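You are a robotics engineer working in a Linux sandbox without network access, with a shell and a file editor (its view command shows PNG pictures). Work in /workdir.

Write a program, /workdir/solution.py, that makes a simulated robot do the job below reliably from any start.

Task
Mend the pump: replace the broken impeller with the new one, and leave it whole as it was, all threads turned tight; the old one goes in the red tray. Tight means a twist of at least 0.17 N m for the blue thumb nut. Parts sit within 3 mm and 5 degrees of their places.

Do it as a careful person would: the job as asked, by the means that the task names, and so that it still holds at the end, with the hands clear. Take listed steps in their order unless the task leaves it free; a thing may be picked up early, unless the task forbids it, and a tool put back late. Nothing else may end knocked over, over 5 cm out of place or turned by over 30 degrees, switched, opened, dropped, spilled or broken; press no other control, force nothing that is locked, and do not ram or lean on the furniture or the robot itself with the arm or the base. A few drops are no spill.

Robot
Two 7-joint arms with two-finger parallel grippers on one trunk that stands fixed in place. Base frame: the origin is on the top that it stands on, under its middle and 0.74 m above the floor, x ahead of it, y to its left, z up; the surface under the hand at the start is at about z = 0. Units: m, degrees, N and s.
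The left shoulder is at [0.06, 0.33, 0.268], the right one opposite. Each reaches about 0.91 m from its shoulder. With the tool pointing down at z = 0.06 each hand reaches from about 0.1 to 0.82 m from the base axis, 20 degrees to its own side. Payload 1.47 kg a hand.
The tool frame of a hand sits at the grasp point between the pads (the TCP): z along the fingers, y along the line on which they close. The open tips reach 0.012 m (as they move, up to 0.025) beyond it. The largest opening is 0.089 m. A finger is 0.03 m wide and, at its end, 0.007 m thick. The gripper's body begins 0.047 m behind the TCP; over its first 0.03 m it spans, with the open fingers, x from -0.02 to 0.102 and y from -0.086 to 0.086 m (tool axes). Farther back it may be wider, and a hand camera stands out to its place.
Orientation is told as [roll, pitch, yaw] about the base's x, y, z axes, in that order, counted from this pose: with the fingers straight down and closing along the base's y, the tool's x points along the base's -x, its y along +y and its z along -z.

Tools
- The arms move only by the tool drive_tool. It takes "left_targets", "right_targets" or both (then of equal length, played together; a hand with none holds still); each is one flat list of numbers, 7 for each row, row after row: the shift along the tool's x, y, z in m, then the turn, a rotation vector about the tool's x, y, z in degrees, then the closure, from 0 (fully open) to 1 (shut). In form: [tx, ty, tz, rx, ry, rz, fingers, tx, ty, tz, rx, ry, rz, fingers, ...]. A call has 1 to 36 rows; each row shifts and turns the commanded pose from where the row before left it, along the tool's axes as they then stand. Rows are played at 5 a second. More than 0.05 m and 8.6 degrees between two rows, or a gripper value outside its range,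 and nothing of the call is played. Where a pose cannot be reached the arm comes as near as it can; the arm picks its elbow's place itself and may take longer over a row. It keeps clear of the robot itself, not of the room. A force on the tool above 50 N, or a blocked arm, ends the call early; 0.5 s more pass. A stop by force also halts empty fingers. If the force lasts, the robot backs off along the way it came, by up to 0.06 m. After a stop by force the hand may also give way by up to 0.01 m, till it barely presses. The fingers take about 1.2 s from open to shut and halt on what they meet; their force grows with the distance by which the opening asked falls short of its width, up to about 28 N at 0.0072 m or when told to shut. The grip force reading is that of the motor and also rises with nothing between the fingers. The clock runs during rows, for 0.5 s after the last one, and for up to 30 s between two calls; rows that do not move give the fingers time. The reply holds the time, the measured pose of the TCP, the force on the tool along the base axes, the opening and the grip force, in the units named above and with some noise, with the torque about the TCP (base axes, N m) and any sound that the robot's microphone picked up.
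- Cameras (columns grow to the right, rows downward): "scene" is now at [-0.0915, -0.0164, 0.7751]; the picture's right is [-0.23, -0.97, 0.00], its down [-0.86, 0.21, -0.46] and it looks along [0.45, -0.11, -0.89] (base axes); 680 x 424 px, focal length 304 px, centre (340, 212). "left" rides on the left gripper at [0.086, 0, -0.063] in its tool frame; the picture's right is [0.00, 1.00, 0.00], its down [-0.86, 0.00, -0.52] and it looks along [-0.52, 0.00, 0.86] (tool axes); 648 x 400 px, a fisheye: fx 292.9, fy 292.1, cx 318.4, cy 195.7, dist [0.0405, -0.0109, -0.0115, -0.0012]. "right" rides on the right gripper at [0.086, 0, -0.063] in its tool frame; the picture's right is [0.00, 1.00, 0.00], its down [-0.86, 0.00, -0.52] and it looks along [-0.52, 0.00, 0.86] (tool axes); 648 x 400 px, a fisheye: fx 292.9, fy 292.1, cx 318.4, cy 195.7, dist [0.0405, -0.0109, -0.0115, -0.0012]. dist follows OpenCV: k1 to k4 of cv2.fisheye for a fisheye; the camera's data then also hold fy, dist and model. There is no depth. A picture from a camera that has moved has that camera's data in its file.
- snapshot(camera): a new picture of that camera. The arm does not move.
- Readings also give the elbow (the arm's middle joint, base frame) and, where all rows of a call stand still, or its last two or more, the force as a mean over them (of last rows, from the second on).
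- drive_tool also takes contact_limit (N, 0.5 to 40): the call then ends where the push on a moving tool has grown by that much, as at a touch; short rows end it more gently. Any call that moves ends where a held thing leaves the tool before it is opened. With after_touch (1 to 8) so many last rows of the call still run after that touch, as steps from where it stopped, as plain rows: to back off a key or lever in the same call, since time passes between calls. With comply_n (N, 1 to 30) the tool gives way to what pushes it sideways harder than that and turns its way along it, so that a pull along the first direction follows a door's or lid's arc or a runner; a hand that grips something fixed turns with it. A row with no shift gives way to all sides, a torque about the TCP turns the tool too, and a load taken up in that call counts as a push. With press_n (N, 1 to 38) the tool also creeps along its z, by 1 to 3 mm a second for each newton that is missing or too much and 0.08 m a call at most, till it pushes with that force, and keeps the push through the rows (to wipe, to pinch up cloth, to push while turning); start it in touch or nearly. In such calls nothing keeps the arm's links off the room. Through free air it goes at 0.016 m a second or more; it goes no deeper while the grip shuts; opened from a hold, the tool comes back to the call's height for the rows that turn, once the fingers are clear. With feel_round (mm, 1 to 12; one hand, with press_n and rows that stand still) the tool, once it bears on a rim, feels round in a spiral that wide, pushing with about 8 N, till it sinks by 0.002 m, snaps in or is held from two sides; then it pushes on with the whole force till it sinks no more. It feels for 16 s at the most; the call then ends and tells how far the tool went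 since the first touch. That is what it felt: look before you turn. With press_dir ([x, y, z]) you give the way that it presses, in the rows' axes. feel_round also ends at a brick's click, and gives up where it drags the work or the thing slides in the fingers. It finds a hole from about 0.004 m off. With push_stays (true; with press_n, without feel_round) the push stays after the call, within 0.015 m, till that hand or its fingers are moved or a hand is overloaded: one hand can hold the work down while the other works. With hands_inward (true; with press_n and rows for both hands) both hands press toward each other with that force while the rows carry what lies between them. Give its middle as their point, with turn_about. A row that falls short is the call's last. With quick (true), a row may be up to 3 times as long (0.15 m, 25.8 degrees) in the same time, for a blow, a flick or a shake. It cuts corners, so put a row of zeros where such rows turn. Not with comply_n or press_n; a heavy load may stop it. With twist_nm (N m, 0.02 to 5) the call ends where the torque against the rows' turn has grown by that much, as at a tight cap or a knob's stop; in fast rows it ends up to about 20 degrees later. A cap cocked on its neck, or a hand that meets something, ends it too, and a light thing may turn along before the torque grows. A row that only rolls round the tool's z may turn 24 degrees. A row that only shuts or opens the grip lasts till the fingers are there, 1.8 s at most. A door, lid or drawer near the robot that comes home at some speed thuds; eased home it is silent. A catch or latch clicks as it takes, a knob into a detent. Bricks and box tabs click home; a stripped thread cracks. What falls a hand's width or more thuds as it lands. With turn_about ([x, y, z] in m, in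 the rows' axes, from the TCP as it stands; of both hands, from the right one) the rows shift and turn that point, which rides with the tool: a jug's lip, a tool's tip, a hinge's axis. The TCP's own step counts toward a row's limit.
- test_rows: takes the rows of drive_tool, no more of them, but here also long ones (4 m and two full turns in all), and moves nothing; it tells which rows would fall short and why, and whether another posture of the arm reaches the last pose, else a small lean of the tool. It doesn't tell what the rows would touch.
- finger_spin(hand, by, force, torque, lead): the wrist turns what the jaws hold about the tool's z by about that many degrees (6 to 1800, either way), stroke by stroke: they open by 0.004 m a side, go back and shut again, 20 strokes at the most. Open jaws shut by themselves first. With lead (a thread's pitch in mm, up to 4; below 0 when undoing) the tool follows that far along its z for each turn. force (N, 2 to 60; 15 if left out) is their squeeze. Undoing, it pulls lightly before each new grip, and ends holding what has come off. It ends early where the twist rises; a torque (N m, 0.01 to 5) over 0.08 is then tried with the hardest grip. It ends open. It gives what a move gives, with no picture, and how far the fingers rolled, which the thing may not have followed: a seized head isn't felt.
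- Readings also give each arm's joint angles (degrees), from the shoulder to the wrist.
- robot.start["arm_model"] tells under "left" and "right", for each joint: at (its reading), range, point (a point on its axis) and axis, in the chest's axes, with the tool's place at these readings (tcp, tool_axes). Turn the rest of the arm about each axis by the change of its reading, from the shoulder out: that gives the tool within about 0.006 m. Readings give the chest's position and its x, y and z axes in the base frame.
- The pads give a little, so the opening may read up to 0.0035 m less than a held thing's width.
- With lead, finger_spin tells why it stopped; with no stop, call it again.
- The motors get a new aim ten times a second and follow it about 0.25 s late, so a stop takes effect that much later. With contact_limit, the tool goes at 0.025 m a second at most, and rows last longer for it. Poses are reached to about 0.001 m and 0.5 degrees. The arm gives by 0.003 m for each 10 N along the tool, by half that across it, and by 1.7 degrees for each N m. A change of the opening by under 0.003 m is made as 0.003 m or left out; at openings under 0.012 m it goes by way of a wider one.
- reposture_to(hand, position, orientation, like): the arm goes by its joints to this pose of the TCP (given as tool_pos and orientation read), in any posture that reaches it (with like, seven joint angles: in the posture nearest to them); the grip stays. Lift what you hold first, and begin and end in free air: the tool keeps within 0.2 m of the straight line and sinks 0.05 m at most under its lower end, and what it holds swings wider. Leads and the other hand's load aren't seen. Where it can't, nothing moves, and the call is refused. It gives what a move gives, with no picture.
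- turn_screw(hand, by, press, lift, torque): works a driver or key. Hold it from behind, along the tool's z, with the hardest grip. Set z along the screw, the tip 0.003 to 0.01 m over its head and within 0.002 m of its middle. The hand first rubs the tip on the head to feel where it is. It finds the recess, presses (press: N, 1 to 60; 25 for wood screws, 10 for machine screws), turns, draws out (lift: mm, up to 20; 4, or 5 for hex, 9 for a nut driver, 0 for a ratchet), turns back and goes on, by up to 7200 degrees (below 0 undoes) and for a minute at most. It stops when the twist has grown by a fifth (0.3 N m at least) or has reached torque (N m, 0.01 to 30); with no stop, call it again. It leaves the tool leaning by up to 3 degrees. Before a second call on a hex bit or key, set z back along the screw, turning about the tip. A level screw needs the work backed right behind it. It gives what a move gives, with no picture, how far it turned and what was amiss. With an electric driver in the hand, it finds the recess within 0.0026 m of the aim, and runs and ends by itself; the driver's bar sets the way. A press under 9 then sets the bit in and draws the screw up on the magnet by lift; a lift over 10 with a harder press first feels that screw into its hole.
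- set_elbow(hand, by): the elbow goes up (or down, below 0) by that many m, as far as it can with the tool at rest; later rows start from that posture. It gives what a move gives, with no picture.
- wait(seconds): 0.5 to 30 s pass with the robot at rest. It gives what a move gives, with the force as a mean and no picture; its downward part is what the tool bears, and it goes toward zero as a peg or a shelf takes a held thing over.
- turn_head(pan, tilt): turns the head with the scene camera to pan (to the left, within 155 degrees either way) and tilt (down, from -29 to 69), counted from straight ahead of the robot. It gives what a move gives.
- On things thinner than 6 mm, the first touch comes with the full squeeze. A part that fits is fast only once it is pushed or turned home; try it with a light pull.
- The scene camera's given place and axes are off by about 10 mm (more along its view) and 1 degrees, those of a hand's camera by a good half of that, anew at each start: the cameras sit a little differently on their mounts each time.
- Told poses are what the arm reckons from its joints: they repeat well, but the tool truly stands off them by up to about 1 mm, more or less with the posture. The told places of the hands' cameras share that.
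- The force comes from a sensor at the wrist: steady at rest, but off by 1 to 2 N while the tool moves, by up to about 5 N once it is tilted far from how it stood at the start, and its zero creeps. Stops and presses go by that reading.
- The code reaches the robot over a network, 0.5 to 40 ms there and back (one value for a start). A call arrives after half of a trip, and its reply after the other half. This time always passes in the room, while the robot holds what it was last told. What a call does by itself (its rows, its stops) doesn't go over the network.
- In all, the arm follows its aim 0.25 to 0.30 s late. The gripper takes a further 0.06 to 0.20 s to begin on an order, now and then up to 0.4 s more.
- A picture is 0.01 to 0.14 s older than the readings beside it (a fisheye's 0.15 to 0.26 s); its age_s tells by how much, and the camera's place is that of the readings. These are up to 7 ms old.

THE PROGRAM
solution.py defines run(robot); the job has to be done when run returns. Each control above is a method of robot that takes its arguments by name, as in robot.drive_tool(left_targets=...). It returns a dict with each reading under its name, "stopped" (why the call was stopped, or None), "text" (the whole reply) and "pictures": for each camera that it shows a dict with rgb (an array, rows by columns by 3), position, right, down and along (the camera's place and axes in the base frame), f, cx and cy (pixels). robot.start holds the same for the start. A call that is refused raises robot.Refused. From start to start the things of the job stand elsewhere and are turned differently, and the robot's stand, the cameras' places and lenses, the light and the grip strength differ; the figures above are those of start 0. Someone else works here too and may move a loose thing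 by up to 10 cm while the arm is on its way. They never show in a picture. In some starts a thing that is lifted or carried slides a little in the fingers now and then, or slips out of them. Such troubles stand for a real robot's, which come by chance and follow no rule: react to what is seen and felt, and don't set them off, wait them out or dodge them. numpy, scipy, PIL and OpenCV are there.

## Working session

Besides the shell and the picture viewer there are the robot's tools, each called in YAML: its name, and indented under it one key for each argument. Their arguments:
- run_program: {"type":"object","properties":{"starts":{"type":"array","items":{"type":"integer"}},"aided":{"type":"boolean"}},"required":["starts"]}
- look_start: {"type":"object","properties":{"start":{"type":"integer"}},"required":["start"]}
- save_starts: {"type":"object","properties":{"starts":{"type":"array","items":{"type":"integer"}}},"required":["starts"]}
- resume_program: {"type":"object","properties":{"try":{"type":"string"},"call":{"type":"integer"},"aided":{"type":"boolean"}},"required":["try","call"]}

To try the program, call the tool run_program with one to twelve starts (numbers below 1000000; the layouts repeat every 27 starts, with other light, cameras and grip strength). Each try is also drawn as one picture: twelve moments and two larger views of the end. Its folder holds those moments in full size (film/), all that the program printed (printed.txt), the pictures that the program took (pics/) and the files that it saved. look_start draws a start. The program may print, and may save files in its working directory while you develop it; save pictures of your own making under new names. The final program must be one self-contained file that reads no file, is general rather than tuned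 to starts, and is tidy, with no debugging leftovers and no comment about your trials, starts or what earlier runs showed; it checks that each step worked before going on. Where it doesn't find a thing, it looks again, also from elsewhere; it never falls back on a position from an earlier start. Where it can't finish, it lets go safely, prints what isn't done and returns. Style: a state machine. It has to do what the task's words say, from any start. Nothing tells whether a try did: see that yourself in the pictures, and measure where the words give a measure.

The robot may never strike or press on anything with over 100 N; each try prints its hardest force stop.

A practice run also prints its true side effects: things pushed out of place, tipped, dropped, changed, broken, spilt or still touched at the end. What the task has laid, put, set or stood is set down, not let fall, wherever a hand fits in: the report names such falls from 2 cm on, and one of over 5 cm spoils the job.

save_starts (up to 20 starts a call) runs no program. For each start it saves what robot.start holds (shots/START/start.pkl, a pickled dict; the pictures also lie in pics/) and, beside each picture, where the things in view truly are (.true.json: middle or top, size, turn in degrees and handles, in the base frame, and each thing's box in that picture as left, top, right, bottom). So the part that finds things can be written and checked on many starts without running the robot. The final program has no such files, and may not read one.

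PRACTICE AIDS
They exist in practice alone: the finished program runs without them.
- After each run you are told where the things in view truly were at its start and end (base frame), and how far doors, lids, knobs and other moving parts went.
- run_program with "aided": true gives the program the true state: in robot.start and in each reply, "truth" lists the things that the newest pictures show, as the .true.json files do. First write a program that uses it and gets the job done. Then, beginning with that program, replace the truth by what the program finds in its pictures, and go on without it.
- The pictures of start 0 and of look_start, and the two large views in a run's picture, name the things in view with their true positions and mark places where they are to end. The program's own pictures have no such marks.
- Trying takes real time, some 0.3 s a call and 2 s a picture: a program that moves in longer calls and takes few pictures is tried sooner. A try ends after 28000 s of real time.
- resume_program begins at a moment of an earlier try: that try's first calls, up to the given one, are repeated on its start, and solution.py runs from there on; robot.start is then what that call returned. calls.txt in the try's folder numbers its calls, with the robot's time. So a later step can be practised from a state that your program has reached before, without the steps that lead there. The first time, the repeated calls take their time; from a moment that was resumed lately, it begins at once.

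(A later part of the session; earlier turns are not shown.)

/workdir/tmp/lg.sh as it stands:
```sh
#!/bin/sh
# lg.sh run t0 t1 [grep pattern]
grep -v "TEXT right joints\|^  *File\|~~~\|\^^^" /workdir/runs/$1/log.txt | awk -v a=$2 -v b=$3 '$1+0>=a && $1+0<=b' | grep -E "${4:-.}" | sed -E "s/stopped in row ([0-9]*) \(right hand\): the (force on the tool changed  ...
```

```bash
cd /workdir && tmp/lg.sh 023_start10 403 640 '#|EXP|!!|->|measure_hold|insert' | sed -E "s/\{'press_n.*\]\}/FEEL/; s/J \[.*\] ?//" | grep -v " d1 .*gap 0.0[345][0-9]* *$" | cut -c1-135 | head -110
```

```text
 407.5 #228 d16 [209.3,-50.3,142.0] [0.2,-16.2,-89.6] F [-0.5,0.5,-0.7] Tz 0.04 gap 0.0422 
 408.5 measure_hold new impeller 0.84 [10.5,-0.1,31.8] tilt0.2 yaw-0.5 err[-0.3,0.6,0.7] tt0 ty91
 413.6 #232 d15 {c4} [209.5,-50.7,107.9] [0.0,-16.7,-90.7] F [-0.2,0.1,-0.1] Tz 0.02 gap 0.0422 STOP15 as was asked; the commanded p
 413.6 insert ok
 416.5 next_state -> FIT_HOUSING call 236
 420.4 #240 d8 [351.4,-49.0,110.8] [0.0,0.0,-75.1] F [-0.1,0.3,-0.7] Tz 0.01 gap 0.05 
 424.5 #243 d10 [351.6,-50.1,110.4] [0.1,-0.2,-135.4] F [0.0,0.1,-0.6] Tz 0.0 gap 0.05 
 429.6 #247 d10 {c5.0} [351.8,-49.2,61.0] [0.1,-0.1,-135.7] F [0.0,0.4,-0.5] Tz 0.02 gap 0.05 
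 433.1 EXP housing (0.002,0)
 436.5 #252 d14 [211.0,-50.0,192.8] [0.3,-0.1,-60.2] F [-0.1,-0.2,-1.6] Tz 0.01 gap 0.0323 
 437.5 measure_hold housing 0.77 [-0.5,-0.1,60.6] tilt0.2 yaw-150.2 err[-0.3,0.6,0.4] tt0 ty-90
 440.9 #256 d27 {c4} [210.5,-49.6,177.7] [0.3,-0.1,-60.3] F [-0.3,0.3,-1.1] Tz 0.01 gap 0.0323 STOP7 as was asked; the commanded p
 461.2 #257 d3 FEEL [209.2,-48.8,133.0] [0.2,-0.7,-64.8] F [1.2,
 461.2 insert ok
 463.9 #258 d11 {c15} [207.8,-47.6,180.2] [-0.1,-0.4,-64.2] F [-0.1,0.0,-1.0] Tz 0.01 gap 0.0316 
 463.9 EXP housing (-0.0005,0.0012)
 465.1 #260 d3 [207.6,-46.9,189.1] [-0.1,0.4,-59.8] F [-0.3,0.1,-1.3] Tz 0.01 gap 0.0316 
 466.1 measure_hold housing 0.52 [-1.8,0.3,60.7] tilt1.9 yaw-154.7 err[-0.5,0.7,-1.4] tt0 ty-84
 469.2 #264 d27 {c4} [209.2,-48.3,177.2] [-0.7,2.3,-64.2] F [-0.5,0.1,-0.4] Tz 0.0 gap 0.0313 STOP6 as was asked; the commanded p
 478.4 #265 d3 FEEL [215.4,-55.2,176.5] [-0.3,2.5,-64.0] F [3.8,1.5
 480.1 measure_hold housing 0.58 [-2.3,0.5,59.9] tilt1.1 yaw-156.1 err[-0.5,1.2,-0.7] tt0 ty-87
 483.2 #270 d27 {c4} [208.8,-49.1,177.3] [-1.2,3.0,-66.2] F [-0.7,0.5,-0.5] Tz 0.01 gap 0.0313 STOP6 as was asked; the commanded p
 492.3 #271 d3 FEEL [211.0,-50.2,131.8] [-0.6,2.9,-66.9] F [-0.4,0.
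 492.3 insert ok
 495.0 #272 d11 {c15} [210.8,-50.0,183.1] [-0.5,2.9,-66.9] F [-0.3,0.0,-1.6] Tz 0.0 gap 0.0313 
 495.0 EXP housing (-0.0008,-0.0008)
 496.2 #274 d3 [209.7,-50.9,192.8] [-1.2,2.9,-66.4] F [-0.2,0.0,-1.0] Tz 0.01 gap 0.0313 
 497.2 measure_hold housing 0.66 [-2.7,0.6,58.1] tilt0.2 yaw-157.2 err[-0.1,0.1,-0.3] tt1 ty-89
 505.0 #278 d27 {c4} [210.1,-50.6,132.4] [-1.0,2.9,-66.9] F [-0.4,0.4,0.4] Tz -0.01 gap 0.0313 STOP27 as was asked; the commanded p
 505.0 insert ok
 507.8 #279 d11 {c15} [210.1,-50.6,183.5] [-1.2,2.9,-66.9] F [-0.5,0.1,-1.1] Tz -0.01 gap 0.0313 
 508.9 #281 d3 [210.3,-49.9,190.8] [-1.2,2.9,-67.0] F [-0.3,0.1,-1.1] Tz 0.0 gap 0.0313 
 509.9 measure_hold housing 0.77 [-2.7,0.4,57.7] tilt0.5 yaw-157.2 err[-0.3,0.1,0.1] tt1 ty-90
 517.6 #285 d27 {c4} [210.5,-49.3,132.0] [-0.7,3.1,-67.4] F [-0.4,0.1,-0.1] Tz 0.0 gap 0.0313 STOP27 as was asked; the commanded p
 517.6 insert ok
 520.6 next_state -> PLACE_NUT call 289
 526.6 #293 d17 [268.7,-187.9,77.6] [-0.1,0.0,-180.0] F [-0.4,0.3,-0.3] Tz 0.01 gap 0.0405 
 531.0 #296 d13 [268.7,-187.5,77.2] [-0.3,0.0,-95.9] F [-0.2,0.4,-0.7] Tz 0.0 gap 0.0405 
 535.7 #300 d10 {c5.0} [269.4,-187.3,27.3] [0.2,-0.2,-96.0] F [-0.2,0.0,-0.7] Tz 0.02 gap 0.0405 
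 538.8 #303 d1 [269.2,-187.2,27.5] [0.2,-0.2,-95.9] F [-0.3,-0.1,-0.5] Tz 0.0 gap 0.0248 
 538.8 EXP nut (0.002,0)
 541.3 #305 d9 [211.8,-102.4,160.0] [0.2,-0.2,-75.0] F [-0.1,0.3,-0.9] Tz 0.01 gap 0.0248 
 542.3 measure_hold nut 0.90 [-0.3,-0.1,26.9] tilt0.7 yaw-59.8 err[0.0,-0.1,0.4] tt0 ty-51
 543.3 #308 d1 [211.7,-102.7,152.2] [0.1,0.4,-75.0] F [-0.5,0.1,-1.0] Tz 0.0 gap 0.0248 
 545.0 #309 d8 {c4} [211.5,-102.5,145.3] [0.1,0.4,-75.0] F [-0.3,0.3,-0.3] Tz 0.0 gap 0.0248 STOP6 as was asked; the commanded p
 549.7 #310 d3 FEEL [209.9,-103.3,138.7] [0.4,0.6,-75.1] F [0.2,
 549.7 insert ok
 550.7 #311 d3 {c15} [210.0,-103.3,137.7] [0.3,0.5,-75.1] F [0.0,0.1,-1.3] Tz 0.0 gap 0.0245 STOP3 as was asked; the commanded p
 550.7 EXP nut (-0.0005,0.0012)
 551.7 #313 d3 [210.1,-103.4,137.9] [0.2,0.5,-74.9] F [0.5,0.4,-1.2] Tz 0.02 gap 0.0245 STOP2 force on the tool passed its l
 551.7 !! place_nut: STOP2 force on the tool passed its l
 554.3 #316 d8 [210.7,-105.1,145.0] [0.0,0.2,-75.0] F [0.2,-0.2,-0.4] Tz 0.02 gap 0.0241 STOP2 force on the tool passed its l
 554.3 !! recover: STOP2 force on the tool passed its l
 556.7 #319 d8 [224.8,-126.1,168.6] [0.1,0.4,-82.7] F [0.0,0.3,-0.7] Tz 0.0 gap 0.0139 STOP3 held thing left the tool; the 
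 556.7 !! recover: STOP3 held thing left the tool; the 
 561.3 #321 d15 [359.9,-380.3,360.1] [0.0,0.2,-180.0] F [-0.5,0.7,-0.9] Tz -0.01 gap 0.0167 
 565.2 #324 d11 [360.1,-139.7,359.8] [0.0,0.1,-180.0] F [-0.5,-0.3,-0.5] Tz 0.0 gap 0.0167 
 568.7 #327 d9 [300.7,60.4,359.5] [-0.1,-0.1,-140.1] F [-0.4,-0.1,-0.6] Tz 0.0 gap 0.0167 
 569.7 next_state -> SEARCH call 329
 574.4 #331 d11 [224.5,-126.5,220.3] [0.1,-0.3,-149.9] F [-0.2,0.1,-1.0] Tz 0.01 gap 0.0167 
 578.1 #335 d10 [225.0,-126.5,220.7] [0.0,0.1,-90.1] F [-0.1,0.3,-0.7] Tz 0.0 gap 0.0173 
 579.1 next_state -> SET_RIGHT call 337
 593.8 #341 d10 [211.6,-102.3,188.1] [0.1,0.0,-150.0] F [-0.5,-0.2,-0.8] Tz 0.01 gap 0.0401 
 597.6 #344 d9 [210.5,-102.2,189.3] [0.6,0.1,-99.6] F [-0.1,0.2,-0.7] Tz 0.0 gap 0.0401 
 603.0 #348 d11 {c5.0} [210.7,-102.5,139.5] [-2.3,-0.4,-99.7] F [-0.5,-0.3,-0.9] Tz 0.01 gap 0.0401 
 606.3 #351 d1 [210.8,-102.6,139.5] [-2.0,-0.2,-99.6] F [-0.4,-0.3,-0.7] Tz 0.02 gap 0.0248 
 607.4 #352 d2 {c12} [210.7,-102.6,139.5] [-2.0,-0.2,-99.7] F [-1.2,-0.3,-0.9] Tz 0.01 gap 0.0248 STOP2 as was asked; the commanded p
 608.1 #353 d1 [210.7,-102.6,139.5] [-2.0,-0.2,-99.7] F [-0.9,-0.3,-1.0] Tz 0.0 gap 0.0248 
 610.0 !! set_right: the nut does not come off
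 614.4 #357 d14 [289.5,-379.4,360.5] [0.2,0.0,-134.9] F [-0.5,0.2,-0.6] Tz 0.0 gap 0.0367 
 618.1 #360 d10 [290.2,-139.9,360.2] [0.2,0.0,-134.8] F [-0.3,0.0,-1.0] Tz 0.0 gap 0.0367 
 621.6 #363 d9 [230.7,60.4,360.5] [0.1,-0.1,-95.2] F [-0.4,0.2,-0.6] Tz 0.0 gap 0.0367 
 622.6 next_state -> RUN_DOWN call 365
 629.4 #368 d17 [210.0,-102.7,168.5] [0.1,0.1,20.8] F [-0.4,-0.1,-0.9] Tz 0.01 gap 0.0394 
 631.1 #369 d6 {c5.0} [210.4,-102.3,139.2] [0.1,0.1,20.7] F [-0.3,0.0,-0.5] Tz 0.01 gap 0.0394 
 633.0 #370 d1 [210.5,-102.7,139.2] [0.0,0.1,20.6] F [-0.1,-0.3,-0.4] Tz 0.0 gap 0.0248 
 636.9 #371 d13 {t0.1} [210.0,-102.6,138.1] [0.0,-0.2,92.4] F [-0.1,0.2,-0.4] Tz 0.01 gap 0.0245 
```

```bash
cd /workdir && ls && wc -l src/* && cat build.sh && cat tmp/lg.sh
```

```text
body.py
build.sh
lib0.py
log.txt
pics
probe.py
resume.txt
runs
shots
solution.py
src
start0
tmp
  185 src/10_geometry.py
   53 src/20_shapes.py
  201 src/30_vision.py
  166 src/35_scene.py
  116 src/38_bench.py
  155 src/40_hand.py
  333 src/50_mechanic.py
   89 src/55_threads.py
  182 src/60_job.py
   99 src/90_debug.py
    9 src/95_exp.py
 1588 total
#!/bin/sh
cd /workdir
if [ "$1" = final ]; then cat src/[1-8]*.py > solution.py; else cat src/[1-9]*.py > solution.py; fi
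python3 -c "import solution" && wc -l solution.py
#!/bin/sh
# lg.sh run t0 t1 [grep pattern]
grep -v "TEXT right joints\|^  *File\|~~~\|\^^^" /workdir/runs/$1/log.txt | awk -v a=$2 -v b=$3 '$1+0>=a && $1+0<=b' | grep -E "${4:-.}" | sed -E "s/stopped in row ([0-9]*) \(right hand\): the (force on the tool changed by as much|twist|torque)?(.{0,30}).*/STOP\1 \3/; s/\{'contact_limit': /{c/; s/'twist_nm': /t/; s/ drive / d/; s/, /,/g; s/ +/ /g" | cut -c1-170
```

```bash
cd /workdir && cat src/10_geometry.py src/20_shapes.py src/30_vision.py
```

```text
import collections
import contextlib
import copy
import enum
import functools
import itertools
import math

import cv2
import numpy as np
from scipy import ndimage
from scipy.spatial.transform import Rotation

# ---------------------------------------------------------------- geometry

UP = np.array([0.0, 0.0, 1.0])
FINGERS_DOWN = np.diag([1.0, -1.0, -1.0])
POSTS = SHOULDER, MAST, LEFT_SHOULDER = np.array([(0.06, -0.33, 0), (0, 0, 0), (0.06, 0.33, 0)])


def wrap(angle, period=360.0):
    return (angle + period / 2) % period - period / 2


def unit(angle):
    return np.array([math.cos(math.radians(angle)), math.sin(math.radians(angle)), 0.0])


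def bearing(vector):
    return math.degrees(math.atan2(vector[1], vector[0]))


def rotation(vector):
    return Rotation.from_rotvec(np.array(vector, float), degrees=True).as_matrix()


def rotation_vector(matrix):
    return Rotation.from_matrix(matrix[:3, :3]).as_rotvec(degrees=True)


def frame(origin=(0, 0, 0), axes=None):
    pose = np.eye(4)
    pose[:3, 3] = origin
    if axes is not None:
        pose[:3, :3] = axes
    return pose


def spin(angle):
    return frame(axes=rotation([0, 0, angle]))


def inverse(pose):
    return np.linalg.inv(pose)


def put(pose, points):
    return np.asarray(points, float) @ pose[:3, :3].T + pose[:3, 3]


def raised(pose, by):
    return frame(by * UP) @ pose


def at_height(pose, z):
    return raised(pose, z - pose[2, 3])


def apart(first, second):
    """Distance between two poses as seen from above."""
    return float(np.linalg.norm(first[:2, 3] - second[:2, 3]))


def tilt(pose):
    return math.degrees(math.acos(np.clip(pose[2, 2], -1, 1)))


def tool_pose(point, heading, lean=(0, 0, 0)):
    """Fingers down and the camera toward `heading`, then leant by a rotation vector."""
    return frame(point, rotation(lean) @ rotation([0, 0, heading]) @ FINGERS_DOWN)


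def pitched_tool(point, heading, pitch):
    """Leant about the line on which the fingers close; a positive pitch lowers the camera."""
    return tool_pose(point, heading, pitch * unit(heading + 90))


def lean_of(tool):
    axis = np.cross(-UP, tool[:3, 2])
    return axis / max(np.linalg.norm(axis), 1e-9) * (180 - tilt(tool))


def heading_of(tool):
    return bearing(rotation(-lean_of(tool)) @ tool[:3, 0])


class Solid:
    """A box, or a tube about its own z."""

    def __init__(self, pose, half, is_round=False, bore=0.0):
        self.pose, self.half = pose, np.array(half, float)
        self.is_round, self.bore = is_round, bore

    def local(self, points):
        return (points - self.pose[:3, 3]) @ self.pose[:3, :3]

    def depth(self, eye, rays):
        """How far along each ray from the eye the solid is met; infinite where it is missed."""
        start, rays = self.local(eye), rays @ self.pose[:3, :3] + 1e-12
        half = np.maximum(self.half - 0.0003, 1e-5)
        ends = np.stack([(-half - start) / rays, (half - start) / rays])
        enter, leave = ends.min(axis=0).max(axis=1), ends.max(axis=0).min(axis=1)
        if self.is_round:
            a, b = np.sum(rays[:, :2] ** 2, axis=1), rays[:, :2] @ start[:2]
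            root = np.sqrt(np.maximum(b * b - a * (start[:2] @ start[:2] - half[0] ** 2), 0))
            enter, leave = np.maximum(enter, (-b - root) / a), np.minimum(leave, (-b + root) / a)
        return np.where(np.maximum(enter, 0) < leave, enter, np.inf)

    def surface(self, step):
        """Points all over the outside."""
        spans = [np.linspace(-1, 1, math.ceil(2 * half / step) + 1) for half in self.half]
        points = np.stack(np.meshgrid(*spans), axis=-1).reshape(-1, 3)
        points = points[np.abs(points).max(axis=1) == 1]
        if self.is_round:
            points[:, :2] /= np.maximum(np.linalg.norm(points[:, :2], axis=1, keepdims=True), 1)
        return put(self.pose, points * self.half)

    def edges(self, eye, step):
        """Points on the rims and outlines, with the direction of the edge at each."""
        points, tangents = [], []

        def line(middle, axis):
            count = max(1, round(2 * self.half[axis] / step))
            along = np.eye(3)[axis]
            points.append(middle + np.outer((2 * np.arange(count) + 1) / count - 1, along * self.half[axis]))
            tangents.append(np.tile(along, (count, 1)))

        if self.is_round:
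            for radius in filter(None, (self.half[0], self.bore)):
                angles = np.linspace(0, 2 * np.pi, max(12, round(2 * np.pi * radius / step)), endpoint=False)
                ring = np.stack([np.cos(angles), np.sin(angles), 0 * angles], axis=1)
                for end in (-1, 1):
                    points.append(ring * radius + end * self.half[2] * UP)
                    tangents.append(np.cross(UP, ring))
            seen_from = self.local(eye)
            reach = np.hypot(*seen_from[:2])
            if reach > self.half[0]:
                aside = math.degrees(math.acos(self.half[0] / reach))
                for side in (-1, 1):
                    line(self.half[0] * unit(bearing(seen_from) + side * aside), 2)
        else:
            for axis in range(3):
                for signs in ((-1, -1), (-1, 1), (1, -1), (1, 1)):
                    line(self.half * np.insert(signs, axis, 0), axis)
        return put(self.pose, np.vstack(points)), np.vstack(tangents) @ self.pose[:3, :3].T


def box(x, y, z, pose=np.eye(4)):
    spans = np.array([x, y, z], float)
    return Solid(pose @ frame(spans.mean(axis=1)), np.ptp(spans, axis=1) / 2)


def tube(radius, z, bore=0.0, pose=np.eye(4)):
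    return Solid(pose @ frame(np.mean(z) * UP), (radius, radius, np.ptp(z) / 2), True, bore)


def placed(solids, pose):
    return [Solid(pose @ solid.pose, solid.half, solid.is_round, solid.bore) for solid in solids]


def nearest(solids, eye, rays):
    """How far along each ray the first of the solids is met."""
    depth = np.full(len(rays), np.inf)
    if solids and len(rays):
        middles = np.array([solid.pose[:3, 3] for solid in solids]) - eye
        along = np.maximum(middles @ (rays / np.linalg.norm(rays, axis=1, keepdims=True)).T, 0).max(axis=1)
        for solid, passing in zip(solids, np.sum(middles ** 2, axis=1) - along ** 2):
            if passing < solid.half @ solid.half:
                depth = np.minimum(depth, solid.depth(eye, rays))
    return depth


def surface(solids, step=0.005):
    return np.vstack([solid.surface(step) for solid in solids])


# ---------------------------------------------------------------- the shapes of things
# Every part has its origin in the middle of its underside. The pump's is on its axis, in
# the top of the plate, with x toward the stud that lies opposite the outlet.

BOARD_HEIGHT, PLATE_HEIGHT = 0.012, 0.074
BOSS_TOP, STUD_TOP, SHAFT_TOP = 0.0314, 0.0436, 0.020
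THREAD, PITCH = 0.0064, 0.001
TRAY_FLOOR = 0.004

STUDS = [spin(angle) @ frame((0.053, 0, 0)) for angle in (0, 125, -125)]
PLATE = [tube(0.0658, (-0.003, 0))]
PINS = [tube(0.003, (0, STUD_TOP), pose=stud) for stud in STUDS] + [tube(0.003, (0, SHAFT_TOP))]
STAND = [box((-0.075, 0.075), (-0.06, 0.06), (-0.074, -0.062)), box((-0.1, 0.1), (-0.012, 0.012), (-0.074, -0.068)),
         box((-0.04, 0.04), (-0.04, 0.04), (-0.062, -0.003))]

OUTLET = frame((0, 0, 0.0151), rotation([0, -90, 0]))
HOUSING = [tube(0.0325, (0, 0.0315)), tube(0.0168, (0.0315, 0.0584), bore=0.0132),
           tube(0.0106, (0.026, 0.066), 0.0078, OUTLET), tube(0.0118, (0.06, 0.063), pose=OUTLET),
           *(tube(0.008, (0, BOSS_TOP), 0.00345, stud) for stud in STUDS),
           *(box((-0.024, -0.006), (-0.0023, 0.0023), (0, 0.0291), stud) for stud in STUDS)]
KNOB = [tube(0.01215, (0.0053, 0.0142)), tube(0.0032, (0.0149, 0.015))]
COLLAR = [tube(0.007, (0, 0.0045), bore=0.003)]
ROTOR = [tube(0.0211, (0.001, 0.003)), tube(0.0081, (0.003, 0.023), bore=0.0032)]
VANES = [box((0.007, 0.0211), (-0.0012, 0.0012), (0.003, 0.0148), spin(angle)) for angle in (0, 90, 180, 270)]
TRAY = [box((-0.063, 0.063), (-0.048, 0.048), (0, TRAY_FLOOR)),
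        *(box((-0.0635, 0.0635), (side * 0.0475, side * 0.049), (0, 0.025)) for side in (-1, 1)),
        *(box((side * 0.062, side * 0.0635), (-0.049, 0.049), (0, 0.025)) for side in (-1, 1))]


def finger_reach(gap):
    """How far the finger tips stand out beyond the TCP."""
    return float(np.interp(gap, (0, 0.018, 0.036, 0.053, 0.071, 0.089),
                           (0.0248, 0.0259, 0.0254, 0.0229, 0.0192, 0.0128)))


def fingers(gap):
    """The fingers and their links, in the tool's frame."""
    tip, solids = finger_reach(gap), [box((-0.025, 0.025), (-0.06, 0.06), (-0.08, -0.045))]
    for side in (-1, 1):
        pad = side * gap / 2
        solids += [box((-0.015, 0.015), (pad, pad + side * 0.008), (tip - 0.045, tip)),
                   box((-0.015, 0.015), (pad + side * 0.004, pad + side * 0.014), (tip - 0.06, tip - 0.02)),
                   box((-0.018, 0.018), (pad + side * 0.005, pad + side * 0.045), (-0.06, tip - 0.042))]
    return solids


WRIST = [box((0.02, 0.105), (-0.022, 0.022), (-0.10, -0.052)), tube(0.047, (-0.17, -0.08)), tube(0.075, (-0.28, -0.17))]


@functools.cache
def hand_points(opening):
    return surface(fingers(opening) + WRIST, 0.01)

# ---------------------------------------------------------------- pictures

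def chroma(rgb):
    """Greenness and warmth, which hardly change with the brightness."""
    red, green, blue = np.moveaxis(np.log(rgb + 6), -1, 0)
    return np.stack([green - (red + blue) / 2, (red - blue) / 2], axis=-1)


class Camera:
    """What all pictures of the hand camera share: its lens, its mounting and the table's colour."""

    def __init__(self, picture, tool):
        axes = np.array([picture[key] for key in ("right", "down", "along")]).T
        self.mount = inverse(tool) @ frame(picture["position"], Rotation.from_matrix(axes).as_matrix())
        self.focal = np.array([picture["f"], picture["fy"]])
        self.centre = np.array([picture["cx"], picture["cy"]])
        self.lens = [*picture["dist"][::-1], 1.0]
        self.table = np.zeros(2)

    def learn_table(self, views):
        """Colours are told apart by how they differ from the table's, which cancels the light's cast."""
        points = np.mgrid[0.05:0.4:0.01, -0.45:0.2:0.01, 0:1].reshape(3, -1).T
        tones = np.vstack([view.sample(view.chroma, points[view.sees(points)]) for view in views])
        self.table = np.median(tones[tones[:, 0] > np.percentile(tones[:, 0], 30)], axis=0)


class View:
    """A picture of the hand camera and the pose of the tool that it was taken from."""

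    def __init__(self, camera, picture, tool, gap):
        self.camera, self.tool, self.fingers = camera, tool, placed(fingers(gap), tool)
        self.rgb = cv2.GaussianBlur(np.asarray(picture["rgb"], np.float32), (0, 0), 0.7)
        self.chroma = chroma(cv2.GaussianBlur(self.rgb, (0, 0), 0.9))
        self.masks = {}

    @property
    def pose(self):
        return self.tool @ self.camera.mount

    @property
    def eye(self):
        return self.pose[:3, 3]

    def project(self, points):
        q = put(inverse(self.pose), points)
        aside = np.linalg.norm(q[..., :2], axis=-1, keepdims=True) + 1e-12
        angle = np.minimum(np.arctan2(aside, q[..., 2:]), 1.4)
        bent = angle * np.polyval(self.camera.lens, angle ** 2)
        return self.camera.centre + self.camera.focal * q[..., :2] / aside * bent

    def rays(self, pixels):
        flat = (np.asarray(pixels, float) - self.camera.centre) / self.camera.focal
        angle = bent = np.linalg.norm(flat, axis=-1, keepdims=True) + 1e-12
        for _ in range(5):
            angle = bent / np.polyval(self.camera.lens, angle ** 2)
        return np.concatenate([flat / bent * np.sin(angle), np.cos(angle)], axis=-1) @ self.pose[:3, :3].T

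    def on_level(self, pixels, z):
        rays = self.rays(pixels)
        return self.eye + rays * (z - self.eye[2]) / np.minimum(rays[..., 2:], -0.05)

    def pixel_size(self, point):
        return float(np.linalg.norm(point - self.eye) / self.camera.focal[0])

    def inside(self, pixels):
        in_frame = np.all((pixels > 3) & (pixels < np.array(self.rgb.shape[1::-1]) - 4), axis=-1)
        return in_frame & (np.linalg.norm((pixels - self.camera.centre) / self.camera.focal, axis=-1) < 1.06)

    def sees(self, points, screens=()):
        hidden = nearest([*screens, *self.fingers], self.eye, points - self.eye) < 1
        return self.inside(self.project(points)) & ~hidden

    def sample(self, image, points):
        pixels = self.project(points)
        columns, rows = (np.round(pixels) * self.inside(pixels)[..., None]).astype(int).T
        return image[rows, columns]

    def mask(self, colour):
        if not self.masks:
            green, warm = np.moveaxis(self.chroma - self.camera.table, -1, 0)
            light = self.rgb.mean(axis=2)
            table = (green > -0.045) & (green < 0.07) & (np.abs(warm) < 0.07) & (light > 45)
            usual = np.median(light[table]) if table.any() else 120
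            grey = (green < -0.055) & (green > -0.2) & (np.abs(warm) < 0.11)
            tests = {"table": table, "blue": (warm < -0.12) & (green < -0.05), "red": (green < -0.27) & (warm > 0.12),
                     "brown": (green > -0.22) & (warm > 0.15), "pale": grey & (light > 0.4 * usual),
                     "bright": ndimage.binary_closing(grey & (light > 0.88 * usual), iterations=5)}
            lit = self.inside(np.indices(light.shape[::-1]).T)
            for name, test in tests.items():
                self.masks[name] = cv2.morphologyEx((test & lit).astype(np.uint8), cv2.MORPH_OPEN, np.ones((3, 3))) > 0
        return self.masks[colour]

    def is_bare(self, spot, radius, screens):
        """Whether the table shows all round the spot, as far as that can be seen."""
        points = np.array([spot + share * radius * unit(angle) for share in (0.3, 0.6, 1) for angle in range(0, 360, 15)])
        return np.sum(~self.sample(self.mask("table"), points[self.sees(points, screens)])) < 0.25 * len(points)

    def blobs(self, colour, ignore=None):
        """The patches of a colour, as arrays of pixels; `ignore` tells which pixels to leave out."""
        mask = self.mask(colour).copy()
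        if ignore and mask.any():
            mask[mask] = ~ignore(self, np.argwhere(mask)[:, ::-1])
            mask = ndimage.binary_opening(mask, np.ones((4, 4)))
        labels, _ = ndimage.label(mask)
        patches = [np.argwhere(labels[window] == label)[:, ::-1] + (window[1].start, window[0].start)
                   for label, window in enumerate(ndimage.find_objects(labels), 1)]
        return [patch for patch in patches if len(patch) >= 20]

    def overlap(self, solids, colour, trim=(), screens=()):
        """How well the solids' outline and the patch of their colour cover each other (0 to 1)."""
        outline = self.project(surface(solids, 0.02))
        low, high = outline.min(axis=0), outline.max(axis=0)
        spans = np.linspace(low - 0.2 * (high - low), high + 0.2 * (high - low), 32).T
        pixels = np.stack(np.meshgrid(*spans), axis=-1).reshape(-1, 2)
        pixels = pixels[self.inside(pixels)]
        own, trimmed, other = (nearest(group, self.eye, self.rays(pixels))
                               for group in (solids, trim, [*screens, *self.fingers]))
        open_to_view = np.isinf(other) | (own < other)
        expected = (own < trimmed) & open_to_view
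        coloured = self.mask(colour)[tuple(np.round(pixels).astype(int).T[::-1])] & open_to_view
        return np.sum(expected & coloured) / max(np.sum(expected | coloured), 120)

    def slopes(self, points):
        """Pixels moved per metre along each axis."""
        return (self.project(points[:, None] + 1e-5 * np.eye(3)) - self.project(points)[:, None]) / 1e-5

    def match_edges(self, solids, screens, span):
        """Looks across each visible edge of the solids for one in the picture, up to `span` pixels away.

        Gives the points on the edges, how a move of each shows across its edge, the offsets
        found in pixels, and how clear each edge is (0 to 1).
        """
        step = 3 * self.pixel_size(solids[0].pose[:3, 3])
        points, tangents = map(np.vstack, zip(*(solid.edges(self.eye, step) for solid in solids)))
        seen = self.sees(points, [*solids, *screens])
        points, tangents = points[seen], tangents[seen]
        if len(points) == 0:
            return points, points, np.zeros(0), np.zeros(0)
        slopes = self.slopes(points)
        along = np.einsum("nk,nki->ni", tangents, slopes)
        along /= np.linalg.norm(along, axis=1, keepdims=True) + 1e-9
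        across = along[:, ::-1] * (1, -1)
        offsets = np.arange(-span - 1, span + 1.1, 0.5)
        grid = self.project(points)[:, None] + offsets[:, None] * across[:, None]
        profile = sum(cv2.remap(self.rgb, (grid + side * along[:, None]).astype(np.float32), None, cv2.INTER_CUBIC)
                      for side in (-1.2, 0, 1.2)) / 3
        rise = np.linalg.norm(profile[:, 2:] - profile[:, :-2], axis=2)
        before, middle, after, offsets = rise[:, :-2], rise[:, 1:-1], rise[:, 2:], offsets[2:-2]
        merit = np.sqrt(middle) * (middle >= before) * (middle > after) * np.exp(-(offsets / span) ** 2)
        best = np.arange(len(points)), merit.argmax(axis=1)
        bend = np.minimum(before[best] - 2 * middle[best] + after[best], -1e-6)
        found = offsets[best[1]] + 0.25 * np.clip((before[best] - after[best]) / bend, -1, 1)
        clear = (merit[best] > 0) * np.clip((middle[best] - 2) / 6, 0, 1)
        return points, np.einsum("nki,ni->nk", slopes, across), found, clear

    def match_knobs(self, solids, screens, span):
        """The same for the middles of knobs and of the blue patches nearest to them."""
        points = np.array([solid.pose[:3, 3] for solid in solids])
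        middles = np.array([patch.mean(axis=0) for patch in self.blobs("blue")] + [(-999, -999)])
        offsets = middles - self.project(points)[:, None]
        offsets = offsets[np.arange(len(points)), np.linalg.norm(offsets, axis=2).argmin(axis=1)]
        clear = self.sees(points, screens) * (np.linalg.norm(offsets, axis=1) < span) * span ** 2 / 8
        return points.repeat(2, 0), self.slopes(points).swapaxes(1, 2).reshape(-1, 3), offsets.ravel(), clear.repeat(2)


def twist(values):
    return frame(values[:3], rotation(values[3:]))


def twist_slopes(about, points, slopes):
    """Pixels per metre of shift and per degree of turn in the frame `about`."""
    slopes = slopes @ about[:3, :3]
    return np.hstack([slopes, np.radians(np.cross(put(inverse(about), points), slopes))])


def fit(shape, pose, views, leeway, about=None, screens=(), spans=(6, 4, 3, 2, 2),
        mount_leeway=(0,) * 6, match=View.match_edges):
    """Moves a shape until it lies on what the pictures show.

    `leeway` is how far it may be expected to shift and turn in the frame `about` (its own by
    default); with `mount_leeway` the camera's mounting is corrected along with it.
    Gives the pose and the share of the shape's edges that were found.
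    """
    about = pose if about is None else about
    scale, camera = np.array([*leeway, *mount_leeway], float), views[0].camera
    moved, hits = np.zeros(12), []
    for span in spans:
        normal, pull, hits = np.eye(12), -moved, []
        for view in views:
            points, slopes, offsets, clear = match(view, placed(shape, pose), screens, span)
            rows = np.hstack([twist_slopes(about, points, slopes), -twist_slopes(view.pose, points, slopes)]) * scale
            weights = clear / (1 + (offsets / (0.3 * span)) ** 2) / (0.5 * span) ** 2
            normal, pull = normal + rows.T @ (rows * weights[:, None]), pull + rows.T @ (weights * offsets)
            hits.extend(clear * (np.abs(offsets) < 1))
        step = np.linalg.solve(normal, pull)
        moved += step
        pose = about @ twist((step * scale)[:6]) @ inverse(about) @ pose
        camera.mount = camera.mount @ twist((step * scale)[6:])
    return pose, sum(hits) / max(len(hits), 20)
```

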